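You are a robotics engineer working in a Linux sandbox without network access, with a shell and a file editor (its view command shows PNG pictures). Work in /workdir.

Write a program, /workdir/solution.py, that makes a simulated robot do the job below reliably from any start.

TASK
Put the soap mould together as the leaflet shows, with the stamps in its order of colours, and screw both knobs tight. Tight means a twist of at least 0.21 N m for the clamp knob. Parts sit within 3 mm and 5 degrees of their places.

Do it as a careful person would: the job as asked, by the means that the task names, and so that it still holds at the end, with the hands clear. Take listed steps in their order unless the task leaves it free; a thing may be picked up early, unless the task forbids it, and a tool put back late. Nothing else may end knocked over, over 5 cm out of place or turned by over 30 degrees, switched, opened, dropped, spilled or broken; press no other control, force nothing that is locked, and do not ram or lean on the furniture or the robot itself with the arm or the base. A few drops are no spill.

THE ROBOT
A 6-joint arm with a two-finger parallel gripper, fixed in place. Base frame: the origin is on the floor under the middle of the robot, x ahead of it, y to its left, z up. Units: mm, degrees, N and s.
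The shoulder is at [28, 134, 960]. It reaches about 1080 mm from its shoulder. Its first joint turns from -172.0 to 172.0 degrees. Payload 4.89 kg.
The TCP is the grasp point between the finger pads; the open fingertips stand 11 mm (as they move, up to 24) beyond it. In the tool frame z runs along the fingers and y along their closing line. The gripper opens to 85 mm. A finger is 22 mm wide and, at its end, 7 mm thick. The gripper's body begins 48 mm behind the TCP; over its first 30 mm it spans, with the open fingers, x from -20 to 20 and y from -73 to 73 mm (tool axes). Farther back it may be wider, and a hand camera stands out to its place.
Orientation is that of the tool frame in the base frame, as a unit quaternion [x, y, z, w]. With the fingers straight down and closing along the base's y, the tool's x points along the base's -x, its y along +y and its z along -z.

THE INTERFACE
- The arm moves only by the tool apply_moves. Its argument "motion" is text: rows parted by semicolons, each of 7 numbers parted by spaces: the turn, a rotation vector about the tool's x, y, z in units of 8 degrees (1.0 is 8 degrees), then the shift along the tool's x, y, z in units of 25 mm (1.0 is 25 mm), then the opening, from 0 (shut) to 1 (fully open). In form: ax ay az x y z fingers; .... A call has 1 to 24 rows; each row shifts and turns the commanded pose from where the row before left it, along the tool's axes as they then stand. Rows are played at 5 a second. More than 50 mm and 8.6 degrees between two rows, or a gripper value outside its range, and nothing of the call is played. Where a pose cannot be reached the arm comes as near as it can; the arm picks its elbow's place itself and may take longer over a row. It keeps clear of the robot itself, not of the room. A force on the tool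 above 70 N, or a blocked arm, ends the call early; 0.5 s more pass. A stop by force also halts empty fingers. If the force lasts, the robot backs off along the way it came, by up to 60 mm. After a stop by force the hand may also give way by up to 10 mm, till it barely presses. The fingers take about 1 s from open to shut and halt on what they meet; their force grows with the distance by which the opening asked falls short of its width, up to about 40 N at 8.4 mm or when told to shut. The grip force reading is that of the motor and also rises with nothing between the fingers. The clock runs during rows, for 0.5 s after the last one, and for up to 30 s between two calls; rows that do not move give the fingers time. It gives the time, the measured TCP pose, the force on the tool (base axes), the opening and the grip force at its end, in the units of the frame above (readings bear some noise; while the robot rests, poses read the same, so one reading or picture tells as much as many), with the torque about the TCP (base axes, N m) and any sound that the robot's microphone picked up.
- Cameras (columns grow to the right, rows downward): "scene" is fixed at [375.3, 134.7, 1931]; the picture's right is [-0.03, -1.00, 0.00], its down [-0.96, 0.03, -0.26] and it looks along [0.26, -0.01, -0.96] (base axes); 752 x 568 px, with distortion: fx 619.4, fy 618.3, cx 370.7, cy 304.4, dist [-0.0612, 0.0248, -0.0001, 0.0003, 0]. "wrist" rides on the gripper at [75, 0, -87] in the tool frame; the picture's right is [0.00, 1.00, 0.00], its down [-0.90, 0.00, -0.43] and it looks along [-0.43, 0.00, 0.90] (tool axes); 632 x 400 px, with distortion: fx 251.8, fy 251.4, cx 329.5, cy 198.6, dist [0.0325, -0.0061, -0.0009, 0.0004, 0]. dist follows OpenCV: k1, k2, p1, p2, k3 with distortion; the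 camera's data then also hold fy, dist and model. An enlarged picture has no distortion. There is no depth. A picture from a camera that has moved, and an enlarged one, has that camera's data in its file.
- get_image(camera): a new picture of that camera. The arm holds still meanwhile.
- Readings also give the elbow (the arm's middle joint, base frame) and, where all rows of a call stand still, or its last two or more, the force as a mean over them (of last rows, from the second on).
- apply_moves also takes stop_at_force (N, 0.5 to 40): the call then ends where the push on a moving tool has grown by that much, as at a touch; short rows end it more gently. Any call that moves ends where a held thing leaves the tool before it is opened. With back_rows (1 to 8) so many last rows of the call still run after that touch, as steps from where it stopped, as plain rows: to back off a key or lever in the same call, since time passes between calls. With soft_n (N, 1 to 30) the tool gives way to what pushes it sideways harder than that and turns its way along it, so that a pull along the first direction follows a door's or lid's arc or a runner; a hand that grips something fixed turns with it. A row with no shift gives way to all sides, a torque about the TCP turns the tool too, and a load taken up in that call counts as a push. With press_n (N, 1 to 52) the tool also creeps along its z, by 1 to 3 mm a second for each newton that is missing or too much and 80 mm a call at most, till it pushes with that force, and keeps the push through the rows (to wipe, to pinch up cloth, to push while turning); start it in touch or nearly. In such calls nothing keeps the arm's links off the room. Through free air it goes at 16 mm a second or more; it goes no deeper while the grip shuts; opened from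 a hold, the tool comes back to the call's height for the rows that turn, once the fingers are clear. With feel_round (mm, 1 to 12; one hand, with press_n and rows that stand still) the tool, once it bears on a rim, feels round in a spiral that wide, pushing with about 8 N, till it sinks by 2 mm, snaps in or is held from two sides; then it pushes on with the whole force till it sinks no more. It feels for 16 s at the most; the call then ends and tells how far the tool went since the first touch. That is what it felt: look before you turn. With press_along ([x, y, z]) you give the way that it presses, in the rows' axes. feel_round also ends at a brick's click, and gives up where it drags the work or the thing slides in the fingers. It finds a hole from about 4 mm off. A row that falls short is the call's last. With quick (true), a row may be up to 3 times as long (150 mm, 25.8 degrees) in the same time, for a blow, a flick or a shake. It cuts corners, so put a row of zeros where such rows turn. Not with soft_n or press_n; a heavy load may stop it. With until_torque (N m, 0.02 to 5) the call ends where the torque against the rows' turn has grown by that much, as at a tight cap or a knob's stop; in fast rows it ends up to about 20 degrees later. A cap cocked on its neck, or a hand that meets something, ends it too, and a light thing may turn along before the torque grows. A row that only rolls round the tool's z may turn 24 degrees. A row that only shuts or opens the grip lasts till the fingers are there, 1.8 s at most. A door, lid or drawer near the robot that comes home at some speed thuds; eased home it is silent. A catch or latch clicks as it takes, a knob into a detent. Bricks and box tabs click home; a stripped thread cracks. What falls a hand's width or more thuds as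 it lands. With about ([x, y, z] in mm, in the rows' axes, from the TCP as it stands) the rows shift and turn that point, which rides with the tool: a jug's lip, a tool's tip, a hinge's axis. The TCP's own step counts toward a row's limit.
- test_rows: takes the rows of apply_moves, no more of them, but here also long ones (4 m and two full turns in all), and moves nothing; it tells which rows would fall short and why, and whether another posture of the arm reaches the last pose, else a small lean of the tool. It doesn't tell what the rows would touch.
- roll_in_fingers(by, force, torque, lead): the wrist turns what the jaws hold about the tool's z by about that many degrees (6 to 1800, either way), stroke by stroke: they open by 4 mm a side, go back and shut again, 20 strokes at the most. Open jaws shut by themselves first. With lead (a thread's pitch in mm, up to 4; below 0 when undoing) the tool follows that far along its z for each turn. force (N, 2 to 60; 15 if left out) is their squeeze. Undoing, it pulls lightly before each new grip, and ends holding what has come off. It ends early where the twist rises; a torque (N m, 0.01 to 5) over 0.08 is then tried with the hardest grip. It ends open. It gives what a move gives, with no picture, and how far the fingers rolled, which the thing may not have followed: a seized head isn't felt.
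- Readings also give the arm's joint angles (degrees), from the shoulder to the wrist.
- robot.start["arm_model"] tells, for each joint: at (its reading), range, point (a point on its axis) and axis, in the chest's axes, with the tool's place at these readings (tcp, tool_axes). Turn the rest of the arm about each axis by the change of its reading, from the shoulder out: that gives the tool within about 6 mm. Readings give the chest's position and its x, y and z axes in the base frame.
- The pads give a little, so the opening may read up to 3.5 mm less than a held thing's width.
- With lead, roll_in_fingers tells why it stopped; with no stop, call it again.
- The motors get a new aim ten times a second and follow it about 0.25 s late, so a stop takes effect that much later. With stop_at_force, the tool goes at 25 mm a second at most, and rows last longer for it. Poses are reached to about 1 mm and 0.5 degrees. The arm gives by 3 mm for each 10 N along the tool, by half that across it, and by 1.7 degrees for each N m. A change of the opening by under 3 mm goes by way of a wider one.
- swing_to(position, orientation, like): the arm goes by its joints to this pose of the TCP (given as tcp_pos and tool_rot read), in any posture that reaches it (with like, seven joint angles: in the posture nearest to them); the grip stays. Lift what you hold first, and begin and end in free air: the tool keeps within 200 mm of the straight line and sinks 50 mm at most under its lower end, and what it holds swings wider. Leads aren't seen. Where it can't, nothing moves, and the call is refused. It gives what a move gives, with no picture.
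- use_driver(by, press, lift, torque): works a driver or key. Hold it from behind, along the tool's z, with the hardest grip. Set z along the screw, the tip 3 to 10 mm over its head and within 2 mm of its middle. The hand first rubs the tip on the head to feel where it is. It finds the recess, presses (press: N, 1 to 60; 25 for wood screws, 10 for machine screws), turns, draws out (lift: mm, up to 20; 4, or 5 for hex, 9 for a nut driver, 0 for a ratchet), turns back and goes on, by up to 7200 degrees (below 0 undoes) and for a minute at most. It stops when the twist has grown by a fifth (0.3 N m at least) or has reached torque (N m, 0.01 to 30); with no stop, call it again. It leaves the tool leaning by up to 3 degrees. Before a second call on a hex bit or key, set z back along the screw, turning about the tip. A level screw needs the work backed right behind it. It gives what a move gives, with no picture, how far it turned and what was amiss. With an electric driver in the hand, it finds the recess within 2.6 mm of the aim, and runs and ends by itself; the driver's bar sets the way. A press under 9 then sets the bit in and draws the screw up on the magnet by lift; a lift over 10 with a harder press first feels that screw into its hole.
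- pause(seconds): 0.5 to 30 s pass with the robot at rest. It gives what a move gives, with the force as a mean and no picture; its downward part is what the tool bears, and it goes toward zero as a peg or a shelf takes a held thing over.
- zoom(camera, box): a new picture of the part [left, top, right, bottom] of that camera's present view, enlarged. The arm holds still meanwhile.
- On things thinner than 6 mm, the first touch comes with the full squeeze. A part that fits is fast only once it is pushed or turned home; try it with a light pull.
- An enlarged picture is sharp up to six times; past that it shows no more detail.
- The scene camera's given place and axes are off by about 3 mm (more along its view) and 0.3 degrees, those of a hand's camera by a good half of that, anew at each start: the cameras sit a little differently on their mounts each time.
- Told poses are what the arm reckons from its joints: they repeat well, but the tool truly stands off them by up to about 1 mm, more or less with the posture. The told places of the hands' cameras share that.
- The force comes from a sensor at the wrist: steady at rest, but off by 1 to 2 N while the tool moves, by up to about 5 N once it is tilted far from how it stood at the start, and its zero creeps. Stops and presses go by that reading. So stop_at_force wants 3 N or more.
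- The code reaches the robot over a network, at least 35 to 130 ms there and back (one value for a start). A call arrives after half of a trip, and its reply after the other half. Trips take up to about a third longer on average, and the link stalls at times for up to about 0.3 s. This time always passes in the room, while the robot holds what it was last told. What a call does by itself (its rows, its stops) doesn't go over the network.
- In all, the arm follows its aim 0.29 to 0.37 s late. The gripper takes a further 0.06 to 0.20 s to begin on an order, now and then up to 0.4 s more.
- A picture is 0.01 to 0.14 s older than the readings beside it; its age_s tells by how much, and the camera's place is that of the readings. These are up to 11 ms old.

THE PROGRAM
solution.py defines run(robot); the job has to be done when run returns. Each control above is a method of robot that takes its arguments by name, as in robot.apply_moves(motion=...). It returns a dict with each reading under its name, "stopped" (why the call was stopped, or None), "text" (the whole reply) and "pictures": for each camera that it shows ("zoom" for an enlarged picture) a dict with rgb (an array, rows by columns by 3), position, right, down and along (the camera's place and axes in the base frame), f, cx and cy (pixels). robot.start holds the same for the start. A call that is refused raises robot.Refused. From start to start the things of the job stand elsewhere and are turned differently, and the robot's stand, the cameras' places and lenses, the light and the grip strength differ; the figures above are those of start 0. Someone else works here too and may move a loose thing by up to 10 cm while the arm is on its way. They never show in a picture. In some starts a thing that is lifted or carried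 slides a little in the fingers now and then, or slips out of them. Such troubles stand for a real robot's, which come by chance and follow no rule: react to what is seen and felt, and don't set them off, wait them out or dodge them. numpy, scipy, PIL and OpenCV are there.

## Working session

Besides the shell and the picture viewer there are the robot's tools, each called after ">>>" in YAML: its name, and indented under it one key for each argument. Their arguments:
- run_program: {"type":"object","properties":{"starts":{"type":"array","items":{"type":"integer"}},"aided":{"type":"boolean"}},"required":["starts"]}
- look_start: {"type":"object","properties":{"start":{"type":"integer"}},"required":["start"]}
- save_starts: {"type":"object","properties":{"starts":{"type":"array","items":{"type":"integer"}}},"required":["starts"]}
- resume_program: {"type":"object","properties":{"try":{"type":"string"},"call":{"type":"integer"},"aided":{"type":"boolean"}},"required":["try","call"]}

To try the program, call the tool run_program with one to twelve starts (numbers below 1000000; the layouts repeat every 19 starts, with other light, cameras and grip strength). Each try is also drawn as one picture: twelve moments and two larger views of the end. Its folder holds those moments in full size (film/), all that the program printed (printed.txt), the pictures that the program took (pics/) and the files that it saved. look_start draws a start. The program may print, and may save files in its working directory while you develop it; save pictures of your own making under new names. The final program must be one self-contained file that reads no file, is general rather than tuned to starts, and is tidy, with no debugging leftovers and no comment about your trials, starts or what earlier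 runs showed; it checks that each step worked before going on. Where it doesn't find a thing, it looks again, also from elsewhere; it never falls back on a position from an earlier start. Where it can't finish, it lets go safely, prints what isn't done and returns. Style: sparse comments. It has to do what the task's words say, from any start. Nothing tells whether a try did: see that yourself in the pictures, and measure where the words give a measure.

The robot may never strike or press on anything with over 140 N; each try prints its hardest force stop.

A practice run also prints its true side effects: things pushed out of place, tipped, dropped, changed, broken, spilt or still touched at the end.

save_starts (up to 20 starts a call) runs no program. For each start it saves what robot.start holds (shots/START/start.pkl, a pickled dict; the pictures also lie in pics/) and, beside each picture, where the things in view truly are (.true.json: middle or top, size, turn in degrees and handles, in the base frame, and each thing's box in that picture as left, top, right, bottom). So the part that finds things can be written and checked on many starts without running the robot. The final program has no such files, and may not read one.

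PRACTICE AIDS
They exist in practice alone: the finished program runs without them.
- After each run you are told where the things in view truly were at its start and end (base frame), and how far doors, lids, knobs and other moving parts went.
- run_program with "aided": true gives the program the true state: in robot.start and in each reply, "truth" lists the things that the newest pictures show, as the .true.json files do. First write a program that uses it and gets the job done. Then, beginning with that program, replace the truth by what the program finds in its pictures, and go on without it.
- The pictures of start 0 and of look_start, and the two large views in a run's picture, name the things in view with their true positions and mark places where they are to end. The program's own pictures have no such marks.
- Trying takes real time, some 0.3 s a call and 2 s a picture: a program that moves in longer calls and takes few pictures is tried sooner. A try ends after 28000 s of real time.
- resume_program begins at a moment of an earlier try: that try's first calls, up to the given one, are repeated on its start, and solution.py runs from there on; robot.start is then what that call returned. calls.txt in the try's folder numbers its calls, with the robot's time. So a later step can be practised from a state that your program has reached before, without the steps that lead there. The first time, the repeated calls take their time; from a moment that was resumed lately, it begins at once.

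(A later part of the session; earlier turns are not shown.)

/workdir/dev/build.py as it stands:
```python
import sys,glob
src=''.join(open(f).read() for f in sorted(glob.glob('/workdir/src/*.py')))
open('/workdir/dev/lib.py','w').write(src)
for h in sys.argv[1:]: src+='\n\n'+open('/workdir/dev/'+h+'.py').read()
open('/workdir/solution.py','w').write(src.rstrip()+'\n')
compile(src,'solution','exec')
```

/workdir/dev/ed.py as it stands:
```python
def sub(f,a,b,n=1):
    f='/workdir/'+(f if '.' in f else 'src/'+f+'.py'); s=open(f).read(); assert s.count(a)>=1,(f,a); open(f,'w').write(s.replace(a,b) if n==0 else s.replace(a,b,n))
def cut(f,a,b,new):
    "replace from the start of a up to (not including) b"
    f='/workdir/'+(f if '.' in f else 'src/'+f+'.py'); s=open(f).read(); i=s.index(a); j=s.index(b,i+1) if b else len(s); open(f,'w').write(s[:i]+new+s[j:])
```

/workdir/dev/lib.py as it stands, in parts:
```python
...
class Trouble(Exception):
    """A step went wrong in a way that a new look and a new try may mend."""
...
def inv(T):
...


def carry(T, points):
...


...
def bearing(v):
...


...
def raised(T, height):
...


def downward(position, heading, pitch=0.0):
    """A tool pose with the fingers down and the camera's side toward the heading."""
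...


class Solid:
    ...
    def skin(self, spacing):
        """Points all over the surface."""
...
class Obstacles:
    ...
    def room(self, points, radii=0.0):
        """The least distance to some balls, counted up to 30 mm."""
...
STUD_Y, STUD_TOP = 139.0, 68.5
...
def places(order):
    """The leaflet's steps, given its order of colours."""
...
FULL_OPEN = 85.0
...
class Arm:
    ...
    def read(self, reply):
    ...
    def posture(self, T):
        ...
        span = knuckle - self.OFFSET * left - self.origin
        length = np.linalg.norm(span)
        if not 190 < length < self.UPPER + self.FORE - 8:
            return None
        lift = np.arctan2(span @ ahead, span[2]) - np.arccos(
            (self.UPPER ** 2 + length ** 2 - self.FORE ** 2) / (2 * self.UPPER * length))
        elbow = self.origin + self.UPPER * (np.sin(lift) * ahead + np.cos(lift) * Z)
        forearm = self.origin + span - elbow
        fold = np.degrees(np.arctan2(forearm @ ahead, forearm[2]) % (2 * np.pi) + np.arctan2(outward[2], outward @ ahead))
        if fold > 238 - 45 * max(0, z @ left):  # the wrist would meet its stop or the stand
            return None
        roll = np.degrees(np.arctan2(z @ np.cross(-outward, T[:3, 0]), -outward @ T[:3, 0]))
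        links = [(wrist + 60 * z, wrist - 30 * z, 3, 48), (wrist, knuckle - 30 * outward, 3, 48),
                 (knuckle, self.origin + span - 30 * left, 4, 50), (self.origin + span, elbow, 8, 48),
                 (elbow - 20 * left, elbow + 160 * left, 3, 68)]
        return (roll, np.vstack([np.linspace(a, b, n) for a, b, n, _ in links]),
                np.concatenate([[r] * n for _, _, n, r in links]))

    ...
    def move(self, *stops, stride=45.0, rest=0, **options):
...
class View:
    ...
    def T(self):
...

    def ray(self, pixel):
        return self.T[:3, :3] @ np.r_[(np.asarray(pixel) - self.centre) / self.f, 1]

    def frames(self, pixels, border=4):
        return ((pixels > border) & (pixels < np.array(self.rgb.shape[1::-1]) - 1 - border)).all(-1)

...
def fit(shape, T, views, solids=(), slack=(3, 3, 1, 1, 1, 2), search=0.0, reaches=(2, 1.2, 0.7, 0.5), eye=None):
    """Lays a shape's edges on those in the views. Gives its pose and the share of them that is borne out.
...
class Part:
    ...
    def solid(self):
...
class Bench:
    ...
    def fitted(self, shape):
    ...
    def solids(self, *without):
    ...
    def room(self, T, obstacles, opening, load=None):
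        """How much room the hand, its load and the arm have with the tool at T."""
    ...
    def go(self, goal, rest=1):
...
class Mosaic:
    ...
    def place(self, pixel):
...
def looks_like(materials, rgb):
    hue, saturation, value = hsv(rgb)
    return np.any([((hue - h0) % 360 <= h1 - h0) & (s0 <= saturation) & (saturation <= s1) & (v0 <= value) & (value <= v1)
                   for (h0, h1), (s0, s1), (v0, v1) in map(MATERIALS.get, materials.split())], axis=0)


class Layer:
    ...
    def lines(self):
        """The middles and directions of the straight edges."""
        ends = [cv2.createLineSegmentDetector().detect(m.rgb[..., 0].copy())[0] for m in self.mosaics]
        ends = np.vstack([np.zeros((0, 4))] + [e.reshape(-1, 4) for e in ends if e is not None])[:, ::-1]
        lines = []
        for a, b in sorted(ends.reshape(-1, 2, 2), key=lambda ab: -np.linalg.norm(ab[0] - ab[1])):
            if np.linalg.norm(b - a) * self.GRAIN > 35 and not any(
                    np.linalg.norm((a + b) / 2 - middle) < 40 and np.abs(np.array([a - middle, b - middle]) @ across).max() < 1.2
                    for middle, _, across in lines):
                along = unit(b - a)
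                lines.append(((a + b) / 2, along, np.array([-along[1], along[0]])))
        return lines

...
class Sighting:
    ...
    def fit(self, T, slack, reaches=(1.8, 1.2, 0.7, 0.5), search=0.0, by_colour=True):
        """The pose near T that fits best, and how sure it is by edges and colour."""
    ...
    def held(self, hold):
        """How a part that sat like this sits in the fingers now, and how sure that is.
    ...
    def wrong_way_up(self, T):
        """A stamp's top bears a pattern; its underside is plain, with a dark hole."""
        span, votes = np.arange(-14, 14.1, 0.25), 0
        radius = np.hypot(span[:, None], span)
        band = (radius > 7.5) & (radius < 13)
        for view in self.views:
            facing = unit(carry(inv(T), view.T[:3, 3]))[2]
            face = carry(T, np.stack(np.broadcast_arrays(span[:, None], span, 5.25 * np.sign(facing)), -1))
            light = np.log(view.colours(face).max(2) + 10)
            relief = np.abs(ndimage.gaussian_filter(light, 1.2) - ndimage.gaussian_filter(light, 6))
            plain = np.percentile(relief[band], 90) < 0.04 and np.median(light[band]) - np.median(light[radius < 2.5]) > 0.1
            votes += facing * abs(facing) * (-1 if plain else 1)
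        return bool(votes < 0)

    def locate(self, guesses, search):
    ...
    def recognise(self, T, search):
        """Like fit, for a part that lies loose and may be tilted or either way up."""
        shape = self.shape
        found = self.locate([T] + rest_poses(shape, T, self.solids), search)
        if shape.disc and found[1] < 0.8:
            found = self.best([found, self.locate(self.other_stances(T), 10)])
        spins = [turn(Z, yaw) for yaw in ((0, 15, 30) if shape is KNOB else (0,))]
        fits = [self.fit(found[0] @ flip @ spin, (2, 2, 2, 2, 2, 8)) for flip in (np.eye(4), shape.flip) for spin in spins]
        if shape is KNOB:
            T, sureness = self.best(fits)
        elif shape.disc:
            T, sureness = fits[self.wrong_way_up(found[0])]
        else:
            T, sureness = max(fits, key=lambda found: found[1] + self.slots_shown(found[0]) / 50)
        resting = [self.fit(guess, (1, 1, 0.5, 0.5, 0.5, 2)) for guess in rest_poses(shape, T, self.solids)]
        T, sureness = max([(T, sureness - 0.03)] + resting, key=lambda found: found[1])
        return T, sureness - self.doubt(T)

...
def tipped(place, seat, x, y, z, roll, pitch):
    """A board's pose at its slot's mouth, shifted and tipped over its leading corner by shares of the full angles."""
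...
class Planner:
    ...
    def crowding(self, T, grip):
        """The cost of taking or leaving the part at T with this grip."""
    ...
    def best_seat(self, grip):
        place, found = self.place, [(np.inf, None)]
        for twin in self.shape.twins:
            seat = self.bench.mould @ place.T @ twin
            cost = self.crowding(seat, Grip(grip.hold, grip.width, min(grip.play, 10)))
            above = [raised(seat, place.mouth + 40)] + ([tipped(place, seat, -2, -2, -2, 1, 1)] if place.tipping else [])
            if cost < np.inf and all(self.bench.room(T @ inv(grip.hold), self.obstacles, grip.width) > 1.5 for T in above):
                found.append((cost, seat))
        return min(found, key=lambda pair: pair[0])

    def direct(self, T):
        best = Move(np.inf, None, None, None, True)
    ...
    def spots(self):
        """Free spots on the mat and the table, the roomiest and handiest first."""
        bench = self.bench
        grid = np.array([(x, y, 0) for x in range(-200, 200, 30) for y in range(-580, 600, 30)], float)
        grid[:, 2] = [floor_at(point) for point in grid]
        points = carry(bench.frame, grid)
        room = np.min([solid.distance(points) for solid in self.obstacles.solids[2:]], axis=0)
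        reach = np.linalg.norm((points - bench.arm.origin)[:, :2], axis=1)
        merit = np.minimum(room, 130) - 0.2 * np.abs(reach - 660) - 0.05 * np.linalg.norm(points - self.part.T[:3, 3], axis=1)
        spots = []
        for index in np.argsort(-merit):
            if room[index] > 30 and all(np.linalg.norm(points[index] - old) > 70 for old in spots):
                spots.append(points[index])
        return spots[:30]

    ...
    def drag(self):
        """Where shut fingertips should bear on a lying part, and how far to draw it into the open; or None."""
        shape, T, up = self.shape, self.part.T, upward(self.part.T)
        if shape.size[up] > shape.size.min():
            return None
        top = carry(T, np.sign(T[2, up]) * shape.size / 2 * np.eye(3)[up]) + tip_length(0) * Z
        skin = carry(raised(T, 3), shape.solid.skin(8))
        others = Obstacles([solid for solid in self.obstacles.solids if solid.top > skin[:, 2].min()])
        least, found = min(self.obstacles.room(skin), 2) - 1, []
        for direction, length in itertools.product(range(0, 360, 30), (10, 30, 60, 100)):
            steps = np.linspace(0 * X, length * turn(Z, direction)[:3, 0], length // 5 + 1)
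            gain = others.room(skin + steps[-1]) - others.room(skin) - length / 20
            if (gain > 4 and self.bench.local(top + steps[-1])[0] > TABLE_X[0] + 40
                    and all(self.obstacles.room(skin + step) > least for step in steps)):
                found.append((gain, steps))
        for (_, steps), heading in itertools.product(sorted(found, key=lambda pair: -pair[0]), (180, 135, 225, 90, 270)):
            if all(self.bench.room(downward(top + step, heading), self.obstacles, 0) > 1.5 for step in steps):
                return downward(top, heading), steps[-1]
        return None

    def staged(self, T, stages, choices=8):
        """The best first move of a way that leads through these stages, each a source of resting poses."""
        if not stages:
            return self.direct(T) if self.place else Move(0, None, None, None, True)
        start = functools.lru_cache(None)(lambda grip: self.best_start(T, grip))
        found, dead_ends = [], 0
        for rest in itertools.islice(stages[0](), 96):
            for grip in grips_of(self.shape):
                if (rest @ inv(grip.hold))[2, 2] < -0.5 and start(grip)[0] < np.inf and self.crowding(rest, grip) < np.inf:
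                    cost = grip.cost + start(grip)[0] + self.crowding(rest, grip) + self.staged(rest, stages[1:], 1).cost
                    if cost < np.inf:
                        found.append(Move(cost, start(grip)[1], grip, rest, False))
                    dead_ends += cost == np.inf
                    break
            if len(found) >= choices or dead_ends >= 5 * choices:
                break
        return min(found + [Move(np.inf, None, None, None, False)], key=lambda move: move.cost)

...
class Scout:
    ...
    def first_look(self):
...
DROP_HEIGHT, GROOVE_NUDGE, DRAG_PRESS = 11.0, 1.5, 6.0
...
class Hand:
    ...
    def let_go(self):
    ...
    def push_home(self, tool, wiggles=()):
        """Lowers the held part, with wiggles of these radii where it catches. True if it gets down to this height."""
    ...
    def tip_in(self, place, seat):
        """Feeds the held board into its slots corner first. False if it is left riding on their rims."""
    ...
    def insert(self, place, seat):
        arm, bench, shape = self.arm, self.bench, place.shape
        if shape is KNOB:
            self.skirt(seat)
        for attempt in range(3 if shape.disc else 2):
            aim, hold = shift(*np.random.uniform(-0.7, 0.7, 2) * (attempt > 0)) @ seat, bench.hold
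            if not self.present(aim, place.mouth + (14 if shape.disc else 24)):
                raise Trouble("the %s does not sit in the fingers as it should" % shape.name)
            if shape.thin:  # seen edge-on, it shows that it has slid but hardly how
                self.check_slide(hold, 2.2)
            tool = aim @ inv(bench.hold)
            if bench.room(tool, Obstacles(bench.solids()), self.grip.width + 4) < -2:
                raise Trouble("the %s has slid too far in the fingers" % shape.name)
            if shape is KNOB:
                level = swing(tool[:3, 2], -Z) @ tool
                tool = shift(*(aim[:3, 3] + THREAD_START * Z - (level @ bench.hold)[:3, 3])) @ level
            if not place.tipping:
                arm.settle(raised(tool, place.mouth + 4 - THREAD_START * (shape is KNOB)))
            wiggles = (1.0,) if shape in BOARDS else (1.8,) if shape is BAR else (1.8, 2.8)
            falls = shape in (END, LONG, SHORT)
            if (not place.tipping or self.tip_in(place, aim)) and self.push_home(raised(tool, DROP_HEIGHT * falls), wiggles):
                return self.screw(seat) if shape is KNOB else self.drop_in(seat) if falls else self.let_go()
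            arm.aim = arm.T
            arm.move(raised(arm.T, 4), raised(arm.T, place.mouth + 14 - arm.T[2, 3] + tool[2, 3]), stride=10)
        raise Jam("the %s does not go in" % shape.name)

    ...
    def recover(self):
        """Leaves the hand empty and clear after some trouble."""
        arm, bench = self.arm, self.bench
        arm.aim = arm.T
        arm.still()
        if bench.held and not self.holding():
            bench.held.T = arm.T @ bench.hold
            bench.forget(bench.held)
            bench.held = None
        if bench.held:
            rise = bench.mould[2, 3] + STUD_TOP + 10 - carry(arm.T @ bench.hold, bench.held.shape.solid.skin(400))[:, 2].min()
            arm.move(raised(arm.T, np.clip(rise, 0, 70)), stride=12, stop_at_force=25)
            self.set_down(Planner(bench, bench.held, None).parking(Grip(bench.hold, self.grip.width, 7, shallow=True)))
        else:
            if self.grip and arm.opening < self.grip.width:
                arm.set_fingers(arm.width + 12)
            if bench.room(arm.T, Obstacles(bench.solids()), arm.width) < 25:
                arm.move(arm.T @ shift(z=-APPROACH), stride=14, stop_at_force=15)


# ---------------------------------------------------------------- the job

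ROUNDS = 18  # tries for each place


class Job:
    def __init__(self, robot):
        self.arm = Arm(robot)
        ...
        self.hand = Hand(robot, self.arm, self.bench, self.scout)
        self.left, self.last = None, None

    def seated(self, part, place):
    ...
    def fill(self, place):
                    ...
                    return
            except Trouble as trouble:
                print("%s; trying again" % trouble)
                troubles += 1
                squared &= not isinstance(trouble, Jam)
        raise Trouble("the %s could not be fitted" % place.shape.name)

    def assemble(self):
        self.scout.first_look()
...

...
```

```bash
cd /workdir; cp -r src src_ctx10; cat > dev/tmp.py <<'EOF'
from ed import *
sub('c_arm','''        fold = np.degrees(np.arctan2(forearm @ ahead, forearm[2]) % (2 * np.pi) + np.arctan2(outward[2], outward @ ahead))
''','''        fold = bearing((forearm[2], forearm @ ahead)) % 360 + bearing((outward @ ahead, outward[2]))
''')
sub('c_arm','''        roll = np.degrees(np.arctan2(z @ np.cross(-outward, T[:3, 0]), -outward @ T[:3, 0]))
''','''        roll = bearing((-outward @ T[:3, 0], z @ np.cross(-outward, T[:3, 0])))
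''')
sub('f_find','''    return np.any([((hue - h0) % 360 <= h1 - h0) & (s0 <= saturation) & (saturation <= s1) & (v0 <= value) & (value <= v1)
''','''    return np.any([((hue - h0) % 360 <= h1 - h0) & (s0 <= saturation) & (saturation <= s1)
                   & (v0 <= value) & (value <= v1)
''')
sub('f_find','''            if np.linalg.norm(b - a) * self.GRAIN > 35 and not any(
                    np.linalg.norm((a + b) / 2 - middle) < 40 and np.abs(np.array([a - middle, b - middle]) @ across).max() < 1.2
                    for middle, _, across in lines):
''','''            repeats = (np.linalg.norm((a + b) / 2 - middle) < 40 and np.abs(([a, b] - middle) @ across).max() < 1.2
                       for middle, _, across in lines)
            if np.linalg.norm(b - a) * self.GRAIN > 35 and not any(repeats):
''')
sub('f_find','''            plain = np.percentile(relief[band], 90) < 0.04 and np.median(light[band]) - np.median(light[radius < 2.5]) > 0.1
            votes += facing * abs(facing) * (-1 if plain else 1)
''','''            plain = np.percentile(relief[band], 90) < 0.04
            holed = np.median(light[band]) - np.median(light[radius < 2.5]) > 0.1
            votes += facing * abs(facing) * (-1 if plain and holed else 1)
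''')
sub('f_find','''        fits = [self.fit(found[0] @ flip @ spin, (2, 2, 2, 2, 2, 8)) for flip in (np.eye(4), shape.flip) for spin in spins]
''','''        fits = [self.fit(found[0] @ flip @ spin, (2, 2, 2, 2, 2, 8))
                for flip in (np.eye(4), shape.flip) for spin in spins]
''')
sub('g_plan','''            above = [raised(seat, place.mouth + 40)] + ([tipped(place, seat, -2, -2, -2, 1, 1)] if place.tipping else [])
            if cost < np.inf and all(self.bench.room(T @ inv(grip.hold), self.obstacles, grip.width) > 1.5 for T in above):
''','''            above = [raised(seat, place.mouth + 40)]
            if place.tipping:
                above.append(tipped(place, seat, -2, -2, -2, 1, 1))
            rooms = (self.bench.room(T @ inv(grip.hold), self.obstacles, grip.width) for T in above)
            if cost < np.inf and all(room > 1.5 for room in rooms):
''')
sub('g_plan','''        merit = np.minimum(room, 130) - 0.2 * np.abs(reach - 660) - 0.05 * np.linalg.norm(points - self.part.T[:3, 3], axis=1)
''','''        way = np.linalg.norm(points - self.part.T[:3, 3], axis=1)
        merit = np.minimum(room, 130) - 0.2 * np.abs(reach - 660) - 0.05 * way
''')
sub('g_plan','''        for (_, steps), heading in itertools.product(sorted(found, key=lambda pair: -pair[0]), (180, 135, 225, 90, 270)):
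''','''        found.sort(key=lambda pair: -pair[0])
        for (_, steps), heading in itertools.product(found, (180, 135, 225, 90, 270)):
''')
sub('g_plan','''                if (rest @ inv(grip.hold))[2, 2] < -0.5 and start(grip)[0] < np.inf and self.crowding(rest, grip) < np.inf:
                    cost = grip.cost + start(grip)[0] + self.crowding(rest, grip) + self.staged(rest, stages[1:], 1).cost
''','''                cost = grip.cost + start(grip)[0] if (rest @ inv(grip.hold))[2, 2] < -0.5 else np.inf
                if cost < np.inf and self.crowding(rest, grip) < np.inf:
                    cost += self.crowding(rest, grip) + self.staged(rest, stages[1:], 1).cost
''')
sub('h_job','''            if (not place.tipping or self.tip_in(place, aim)) and self.push_home(raised(tool, DROP_HEIGHT * falls), wiggles):
''','''            entered = not place.tipping or self.tip_in(place, aim)
            if entered and self.push_home(raised(tool, DROP_HEIGHT * falls), wiggles):
''')
sub('h_job','''            rise = bench.mould[2, 3] + STUD_TOP + 10 - carry(arm.T @ bench.hold, bench.held.shape.solid.skin(400))[:, 2].min()
''','''            foot = carry(arm.T @ bench.hold, bench.held.shape.solid.skin(400))[:, 2].min()
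            rise = bench.mould[2, 3] + STUD_TOP + 10 - foot
''')
sub('h_job','''

# ---------------------------------------------------------------- the job
''','''
    def abandon(self):
        """Lowers a part that is still held onto whatever is under it, and lets go."""
        if self.bench.held:
            self.arm.move(raised(self.arm.T, -350), stride=10, stop_at_force=6, rest=1)
            self.let_go()


# ---------------------------------------------------------------- the job
''')
sub('h_job','''        self.left, self.last = None, None
''','''        self.mishaps = Trouble, robot.Refused
        self.left, self.last = None, None
''')
sub('h_job','''            except Trouble as trouble:
                print("%s; trying again" % trouble)
                troubles += 1
''','''            except self.mishaps as trouble:
                print("Trying again: %s." % trouble)
                troubles += 1
''')
cut('h_job','    def assemble(self):',None,'''    def survey(self):
        for _ in range(3):
            try:
                return self.scout.first_look()
            except self.mishaps as trouble:
                print("Looking again: %s." % trouble)
        raise Trouble("the bench cannot be made out")

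    def assemble(self):
        self.survey()
        self.left = places(self.scout.order)
        while self.left:
            self.fill(self.left[0])
            self.left.pop(0)

    def put_back(self):
        if self.bench.held:
            self.hand.recover()

    def stand_clear(self):
        if self.bench.room(self.arm.T, Obstacles(self.bench.solids()), FULL_OPEN) > 5:
            self.arm.opening = FULL_OPEN
        self.bench.go(downward((450, 230, 1090), 180))


def run(robot):
    job = Job(robot)
    for stage in (job.assemble, job.put_back, job.hand.abandon, job.stand_clear):
        try:
            stage()
        except Exception as error:  # whatever goes wrong, the hand must still let go and stand clear
            print("Stopped: %s." % error)
    if job.left is None:
        print("Not done: no part is fitted.")
    elif job.left:
        print("Not done: %s." % ", ".join(place.shape.name for place in job.left))
    else:
        print("The mould is together and both knobs are tight.")
''')
EOF
./py dev/tmp.py; python dev/build.py; awk 'length>120 {print FILENAME":"FNR": "length}' src/*.py
cat > dev/unused.py <<'EOF'
import ast,collections
src=open('/workdir/dev/lib.py').read(); t=ast.parse(src)
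loads=collections.Counter()
for n in ast.walk(t):
    if isinstance(n,ast.Name) and isinstance(n.ctx,ast.Load): loads[n.id]+=1
    if isinstance(n,ast.Attribute) and isinstance(n.ctx,ast.Load): loads[n.attr]+=1
for n in ast.walk(t):
    if isinstance(n,(ast.FunctionDef,ast.ClassDef)) and not loads[n.name] and not n.name.startswith('__'): print('def',n.name)
    if isinstance(n,ast.Name) and isinstance(n.ctx,ast.Store) and not loads[n.id] and n.id!='_': print('name',n.id,n.lineno)
    if isinstance(n,ast.Attribute) and isinstance(n.ctx,ast.Store) and not loads[n.attr]: print('attr',n.attr,n.lineno)
    if isinstance(n,ast.FunctionDef):
        used={m.id for m in ast.walk(n) if isinstance(m,ast.Name) and isinstance(m.ctx,ast.Load)}
        for a in n.args.args:
            if a.arg not in used and a.arg!='self': print('arg',n.name,a.arg)
        for m in ast.walk(n):
            if isinstance(m,ast.Name) and isinstance(m.ctx,ast.Store) and m.id not in used and m.id!='_': print('local',n.name,m.id)
EOF
python dev/unused.py
```

```text
def run
def ray
```

```bash
cd /workdir; cat dev/t4.py; grep -l "left the tool" runs/*/log.txt | while read f; do grep -B6 "apply_moves.*left the tool" $f | grep -E "plan|left the tool|PLACE" | cut -c1-40,130-260 | sed "s|^|$(basename $(dirname $f)) |"; done | grep "left\|F \[" | cut -c1-150 | head -50
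```

```text
from ld import *
import lib
W=pickle.load(open('dev/leaf.pkl','rb'))
lib.DEBUG='-v' in sys.argv
for s in [int(a) for a in sys.argv[1:] if a!='-v']:
    o,d=surv(s); F=o['F']; t=time.time()
    b=Bench(None); b.set_mould(o['M']); b.set_leaflet(W[s][0])
    take_stock(d["survey"],b,(-290,330),(-665,665),W[s][1],(MAT,TABLE))
    errs=[]
    for tr in o['truth']:
        p=min(b.parts,key=lambda p:np.linalg.norm(p.T[:3,3]-tr['centre'])); e=p.T[:3,3]-tr['centre']
        tilt=angle(p.T[:3,2],Z); errs.append((e,tilt,tr,p))
    m=np.median([e[0] for e in errs],axis=0)
    print(s,round(time.time()-t),'s missing',[(sh.name,b.missing(sh)) for sh in KIT if b.missing(sh)],'bias',m,[(tr['name'],(e-m).round(1).tolist(),round(tilt),tr['tilt']) for e,tilt,tr,p in errs if np.abs(e-m).max()>2 or min(abs(tilt-tr['tilt']),abs(180-tilt-tr['tilt']))>3 or (tilt>100 and p.shape not in (SIDE,END))],flush=True)
    pickle.dump([(p.shape.name,p.T) for p in b.parts],open('dev/stock%d.pkl'%s,'wb'))
021_start38  501  840.9      apply_moves {'stopped': one', 'heard': 'thud'} F [0.1, -0.2, -0.1] w 0.0 32.4 z 903.6
021_start39  667 1159.0      apply_moves {'stopped':one'} F [0.3, 0.8, -0.2] w 0.0 16.1 z 843.8
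021_start47  574  963.0      apply_moves {'stopped':one'} F [0.6, 1.3, 0.0] w 0.0 20.2 z 816.9
022_start60  302  412.7      apply_moves {'stopped':one'} F [-0.4, 0.4, 0.0] w 0.0 17.8 z 825.7
022_start69  400  559.1      apply_moves {'stopped':one'} F [0.2, -1.6, 1.4] w 0.0 26.3 z 919.4
025_start81   73   87.6      apply_moves {'stopped':one'} F [0.4, 0.1, -0.8] w 0.0 21.4 z 824.2
025_start98  481  684.5      apply_moves {'stopped':one'} F [0.1, -0.3, 1.7] w 0.0 27.8 z 809.6
028_start100  106  141.2      apply_moves {'stopped':one'} F [-6.2, -0.7, -2.1] w 18.4 3.5 z 767.7
028_start98  330  448.2      apply_moves {'stopped':one'} F [0.9, 0.9, 0.8] w 0.0 26.5 z 866.1
028_start98  376  499.9      apply_moves {'stopped':one'} F [0.8, 0.8, -0.5] w 0.0 27.7 z 829.7
029_start98   78   86.4      apply_moves {'stopped':one'} F [-0.7, -0.7, -0.4] w 0.0 27.3 z 925.0
032_start59  641  881.8      apply_moves {'stopped':one'} F [0.0, -0.2, 0.5] w 0.0 36.3 z 821.5
032_start59 1130 1532.4      apply_moves {'stopped':one'} F [0.1, -0.4, -0.7] w 0.0 36.6 z 834.1
032_start69  552  760.1      apply_moves {'stopped':one'} F [1.8, -0.5, 0.5] w 0.0 25.0 z 811.3
032_start69 1147 1597.7      apply_moves {'stopped':one'} F [-0.9, -0.6, 1.1] w 0.0 27.0 z 822.1
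032_start81  223  307.8      apply_moves {'stopped':one'} F [-6.1, 0.9, 13.7] w 23.7 26.8 z 776.7
032_start81 1357 1832.6      apply_moves {'stopped': one'} F [0.1, -0.6, 0.0] w 0.0 21.1 z 849.7
034_start190  149  193.0      apply_moves {'stopped': one'} F [-0.4, -0.1, -0.1] w 0.0 33.5 z 814.8
034_start190  686  905.0      apply_moves {'stopped':one'} F [1.2, 5.9, -0.4] w 0.0 33.4 z 884.7
034_start201  368  484.0      apply_moves {'stopped':one'} F [-0.8, -0.5, 2.4] w 0.0 18.9 z 904.6
034_start201  504  648.4      apply_moves {'stopped': one'} F [-1.0, 1.0, 3.3] w 0.0 19.8 z 903.8
034_start214  163  212.4      apply_moves {'stopped': one', 'heard': 'thud'} F [-0.3, 0.6, 0.8] w 0.0 10.4 z 816.6
034_start214  253  329.2      apply_moves {'stopped':one'} F [-0.3, 0.1, -0.1] w 0.0 16.3 z 803.8
036_start222  230  331.8      apply_moves {'stopped':one'} F [0.9, -0.2, -0.3] w 0.0 22.1 z 789.9
036_start223  802 1045.2      apply_moves {'stopped':one'} F [0.7, 0.2, -0.9] w 0.0 22.4 z 884.3
036_start225  260  335.4      apply_moves {'stopped': one'} F [-1.0, -0.9, 0.7] w 0.0 35.6 z 799.9
037_start222  664  981.4      apply_moves {'stopped':one'} F [-1.2, 2.0, 2.3] w 0.0 18.7 z 850.2
037_start225  673 1020.9      apply_moves {'stopped':one'} F [-1.7, -2.3, 3.3] w 0.0 35.5 z 817.6
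```

```bash
cd /workdir; grep -ln "\.ray(" dev/*.py; cat > dev/tmp.py <<'EOF'
from ed import *
cut('d_vision','    def ray(self, pixel):','    def frames(','')
EOF
./py dev/tmp.py
cat > dev/r.py <<'EOF'
ROUNDS=10
_kinds={'stamp':8,'mould side':2,'mould end':2,'long divider':1,'short divider':3,'clamp bar':2,'knob':2}
for _k in _rng.choice(list(_kinds),3,replace=False):
    DROPS[str(_k)]=[None]*int(_rng.integers(_kinds[_k]))+[float(_rng.uniform(0.5,0.95))]
print(DROPS)
EOF
python dev/build.py log fast drop r
```

```text
(no output)
```

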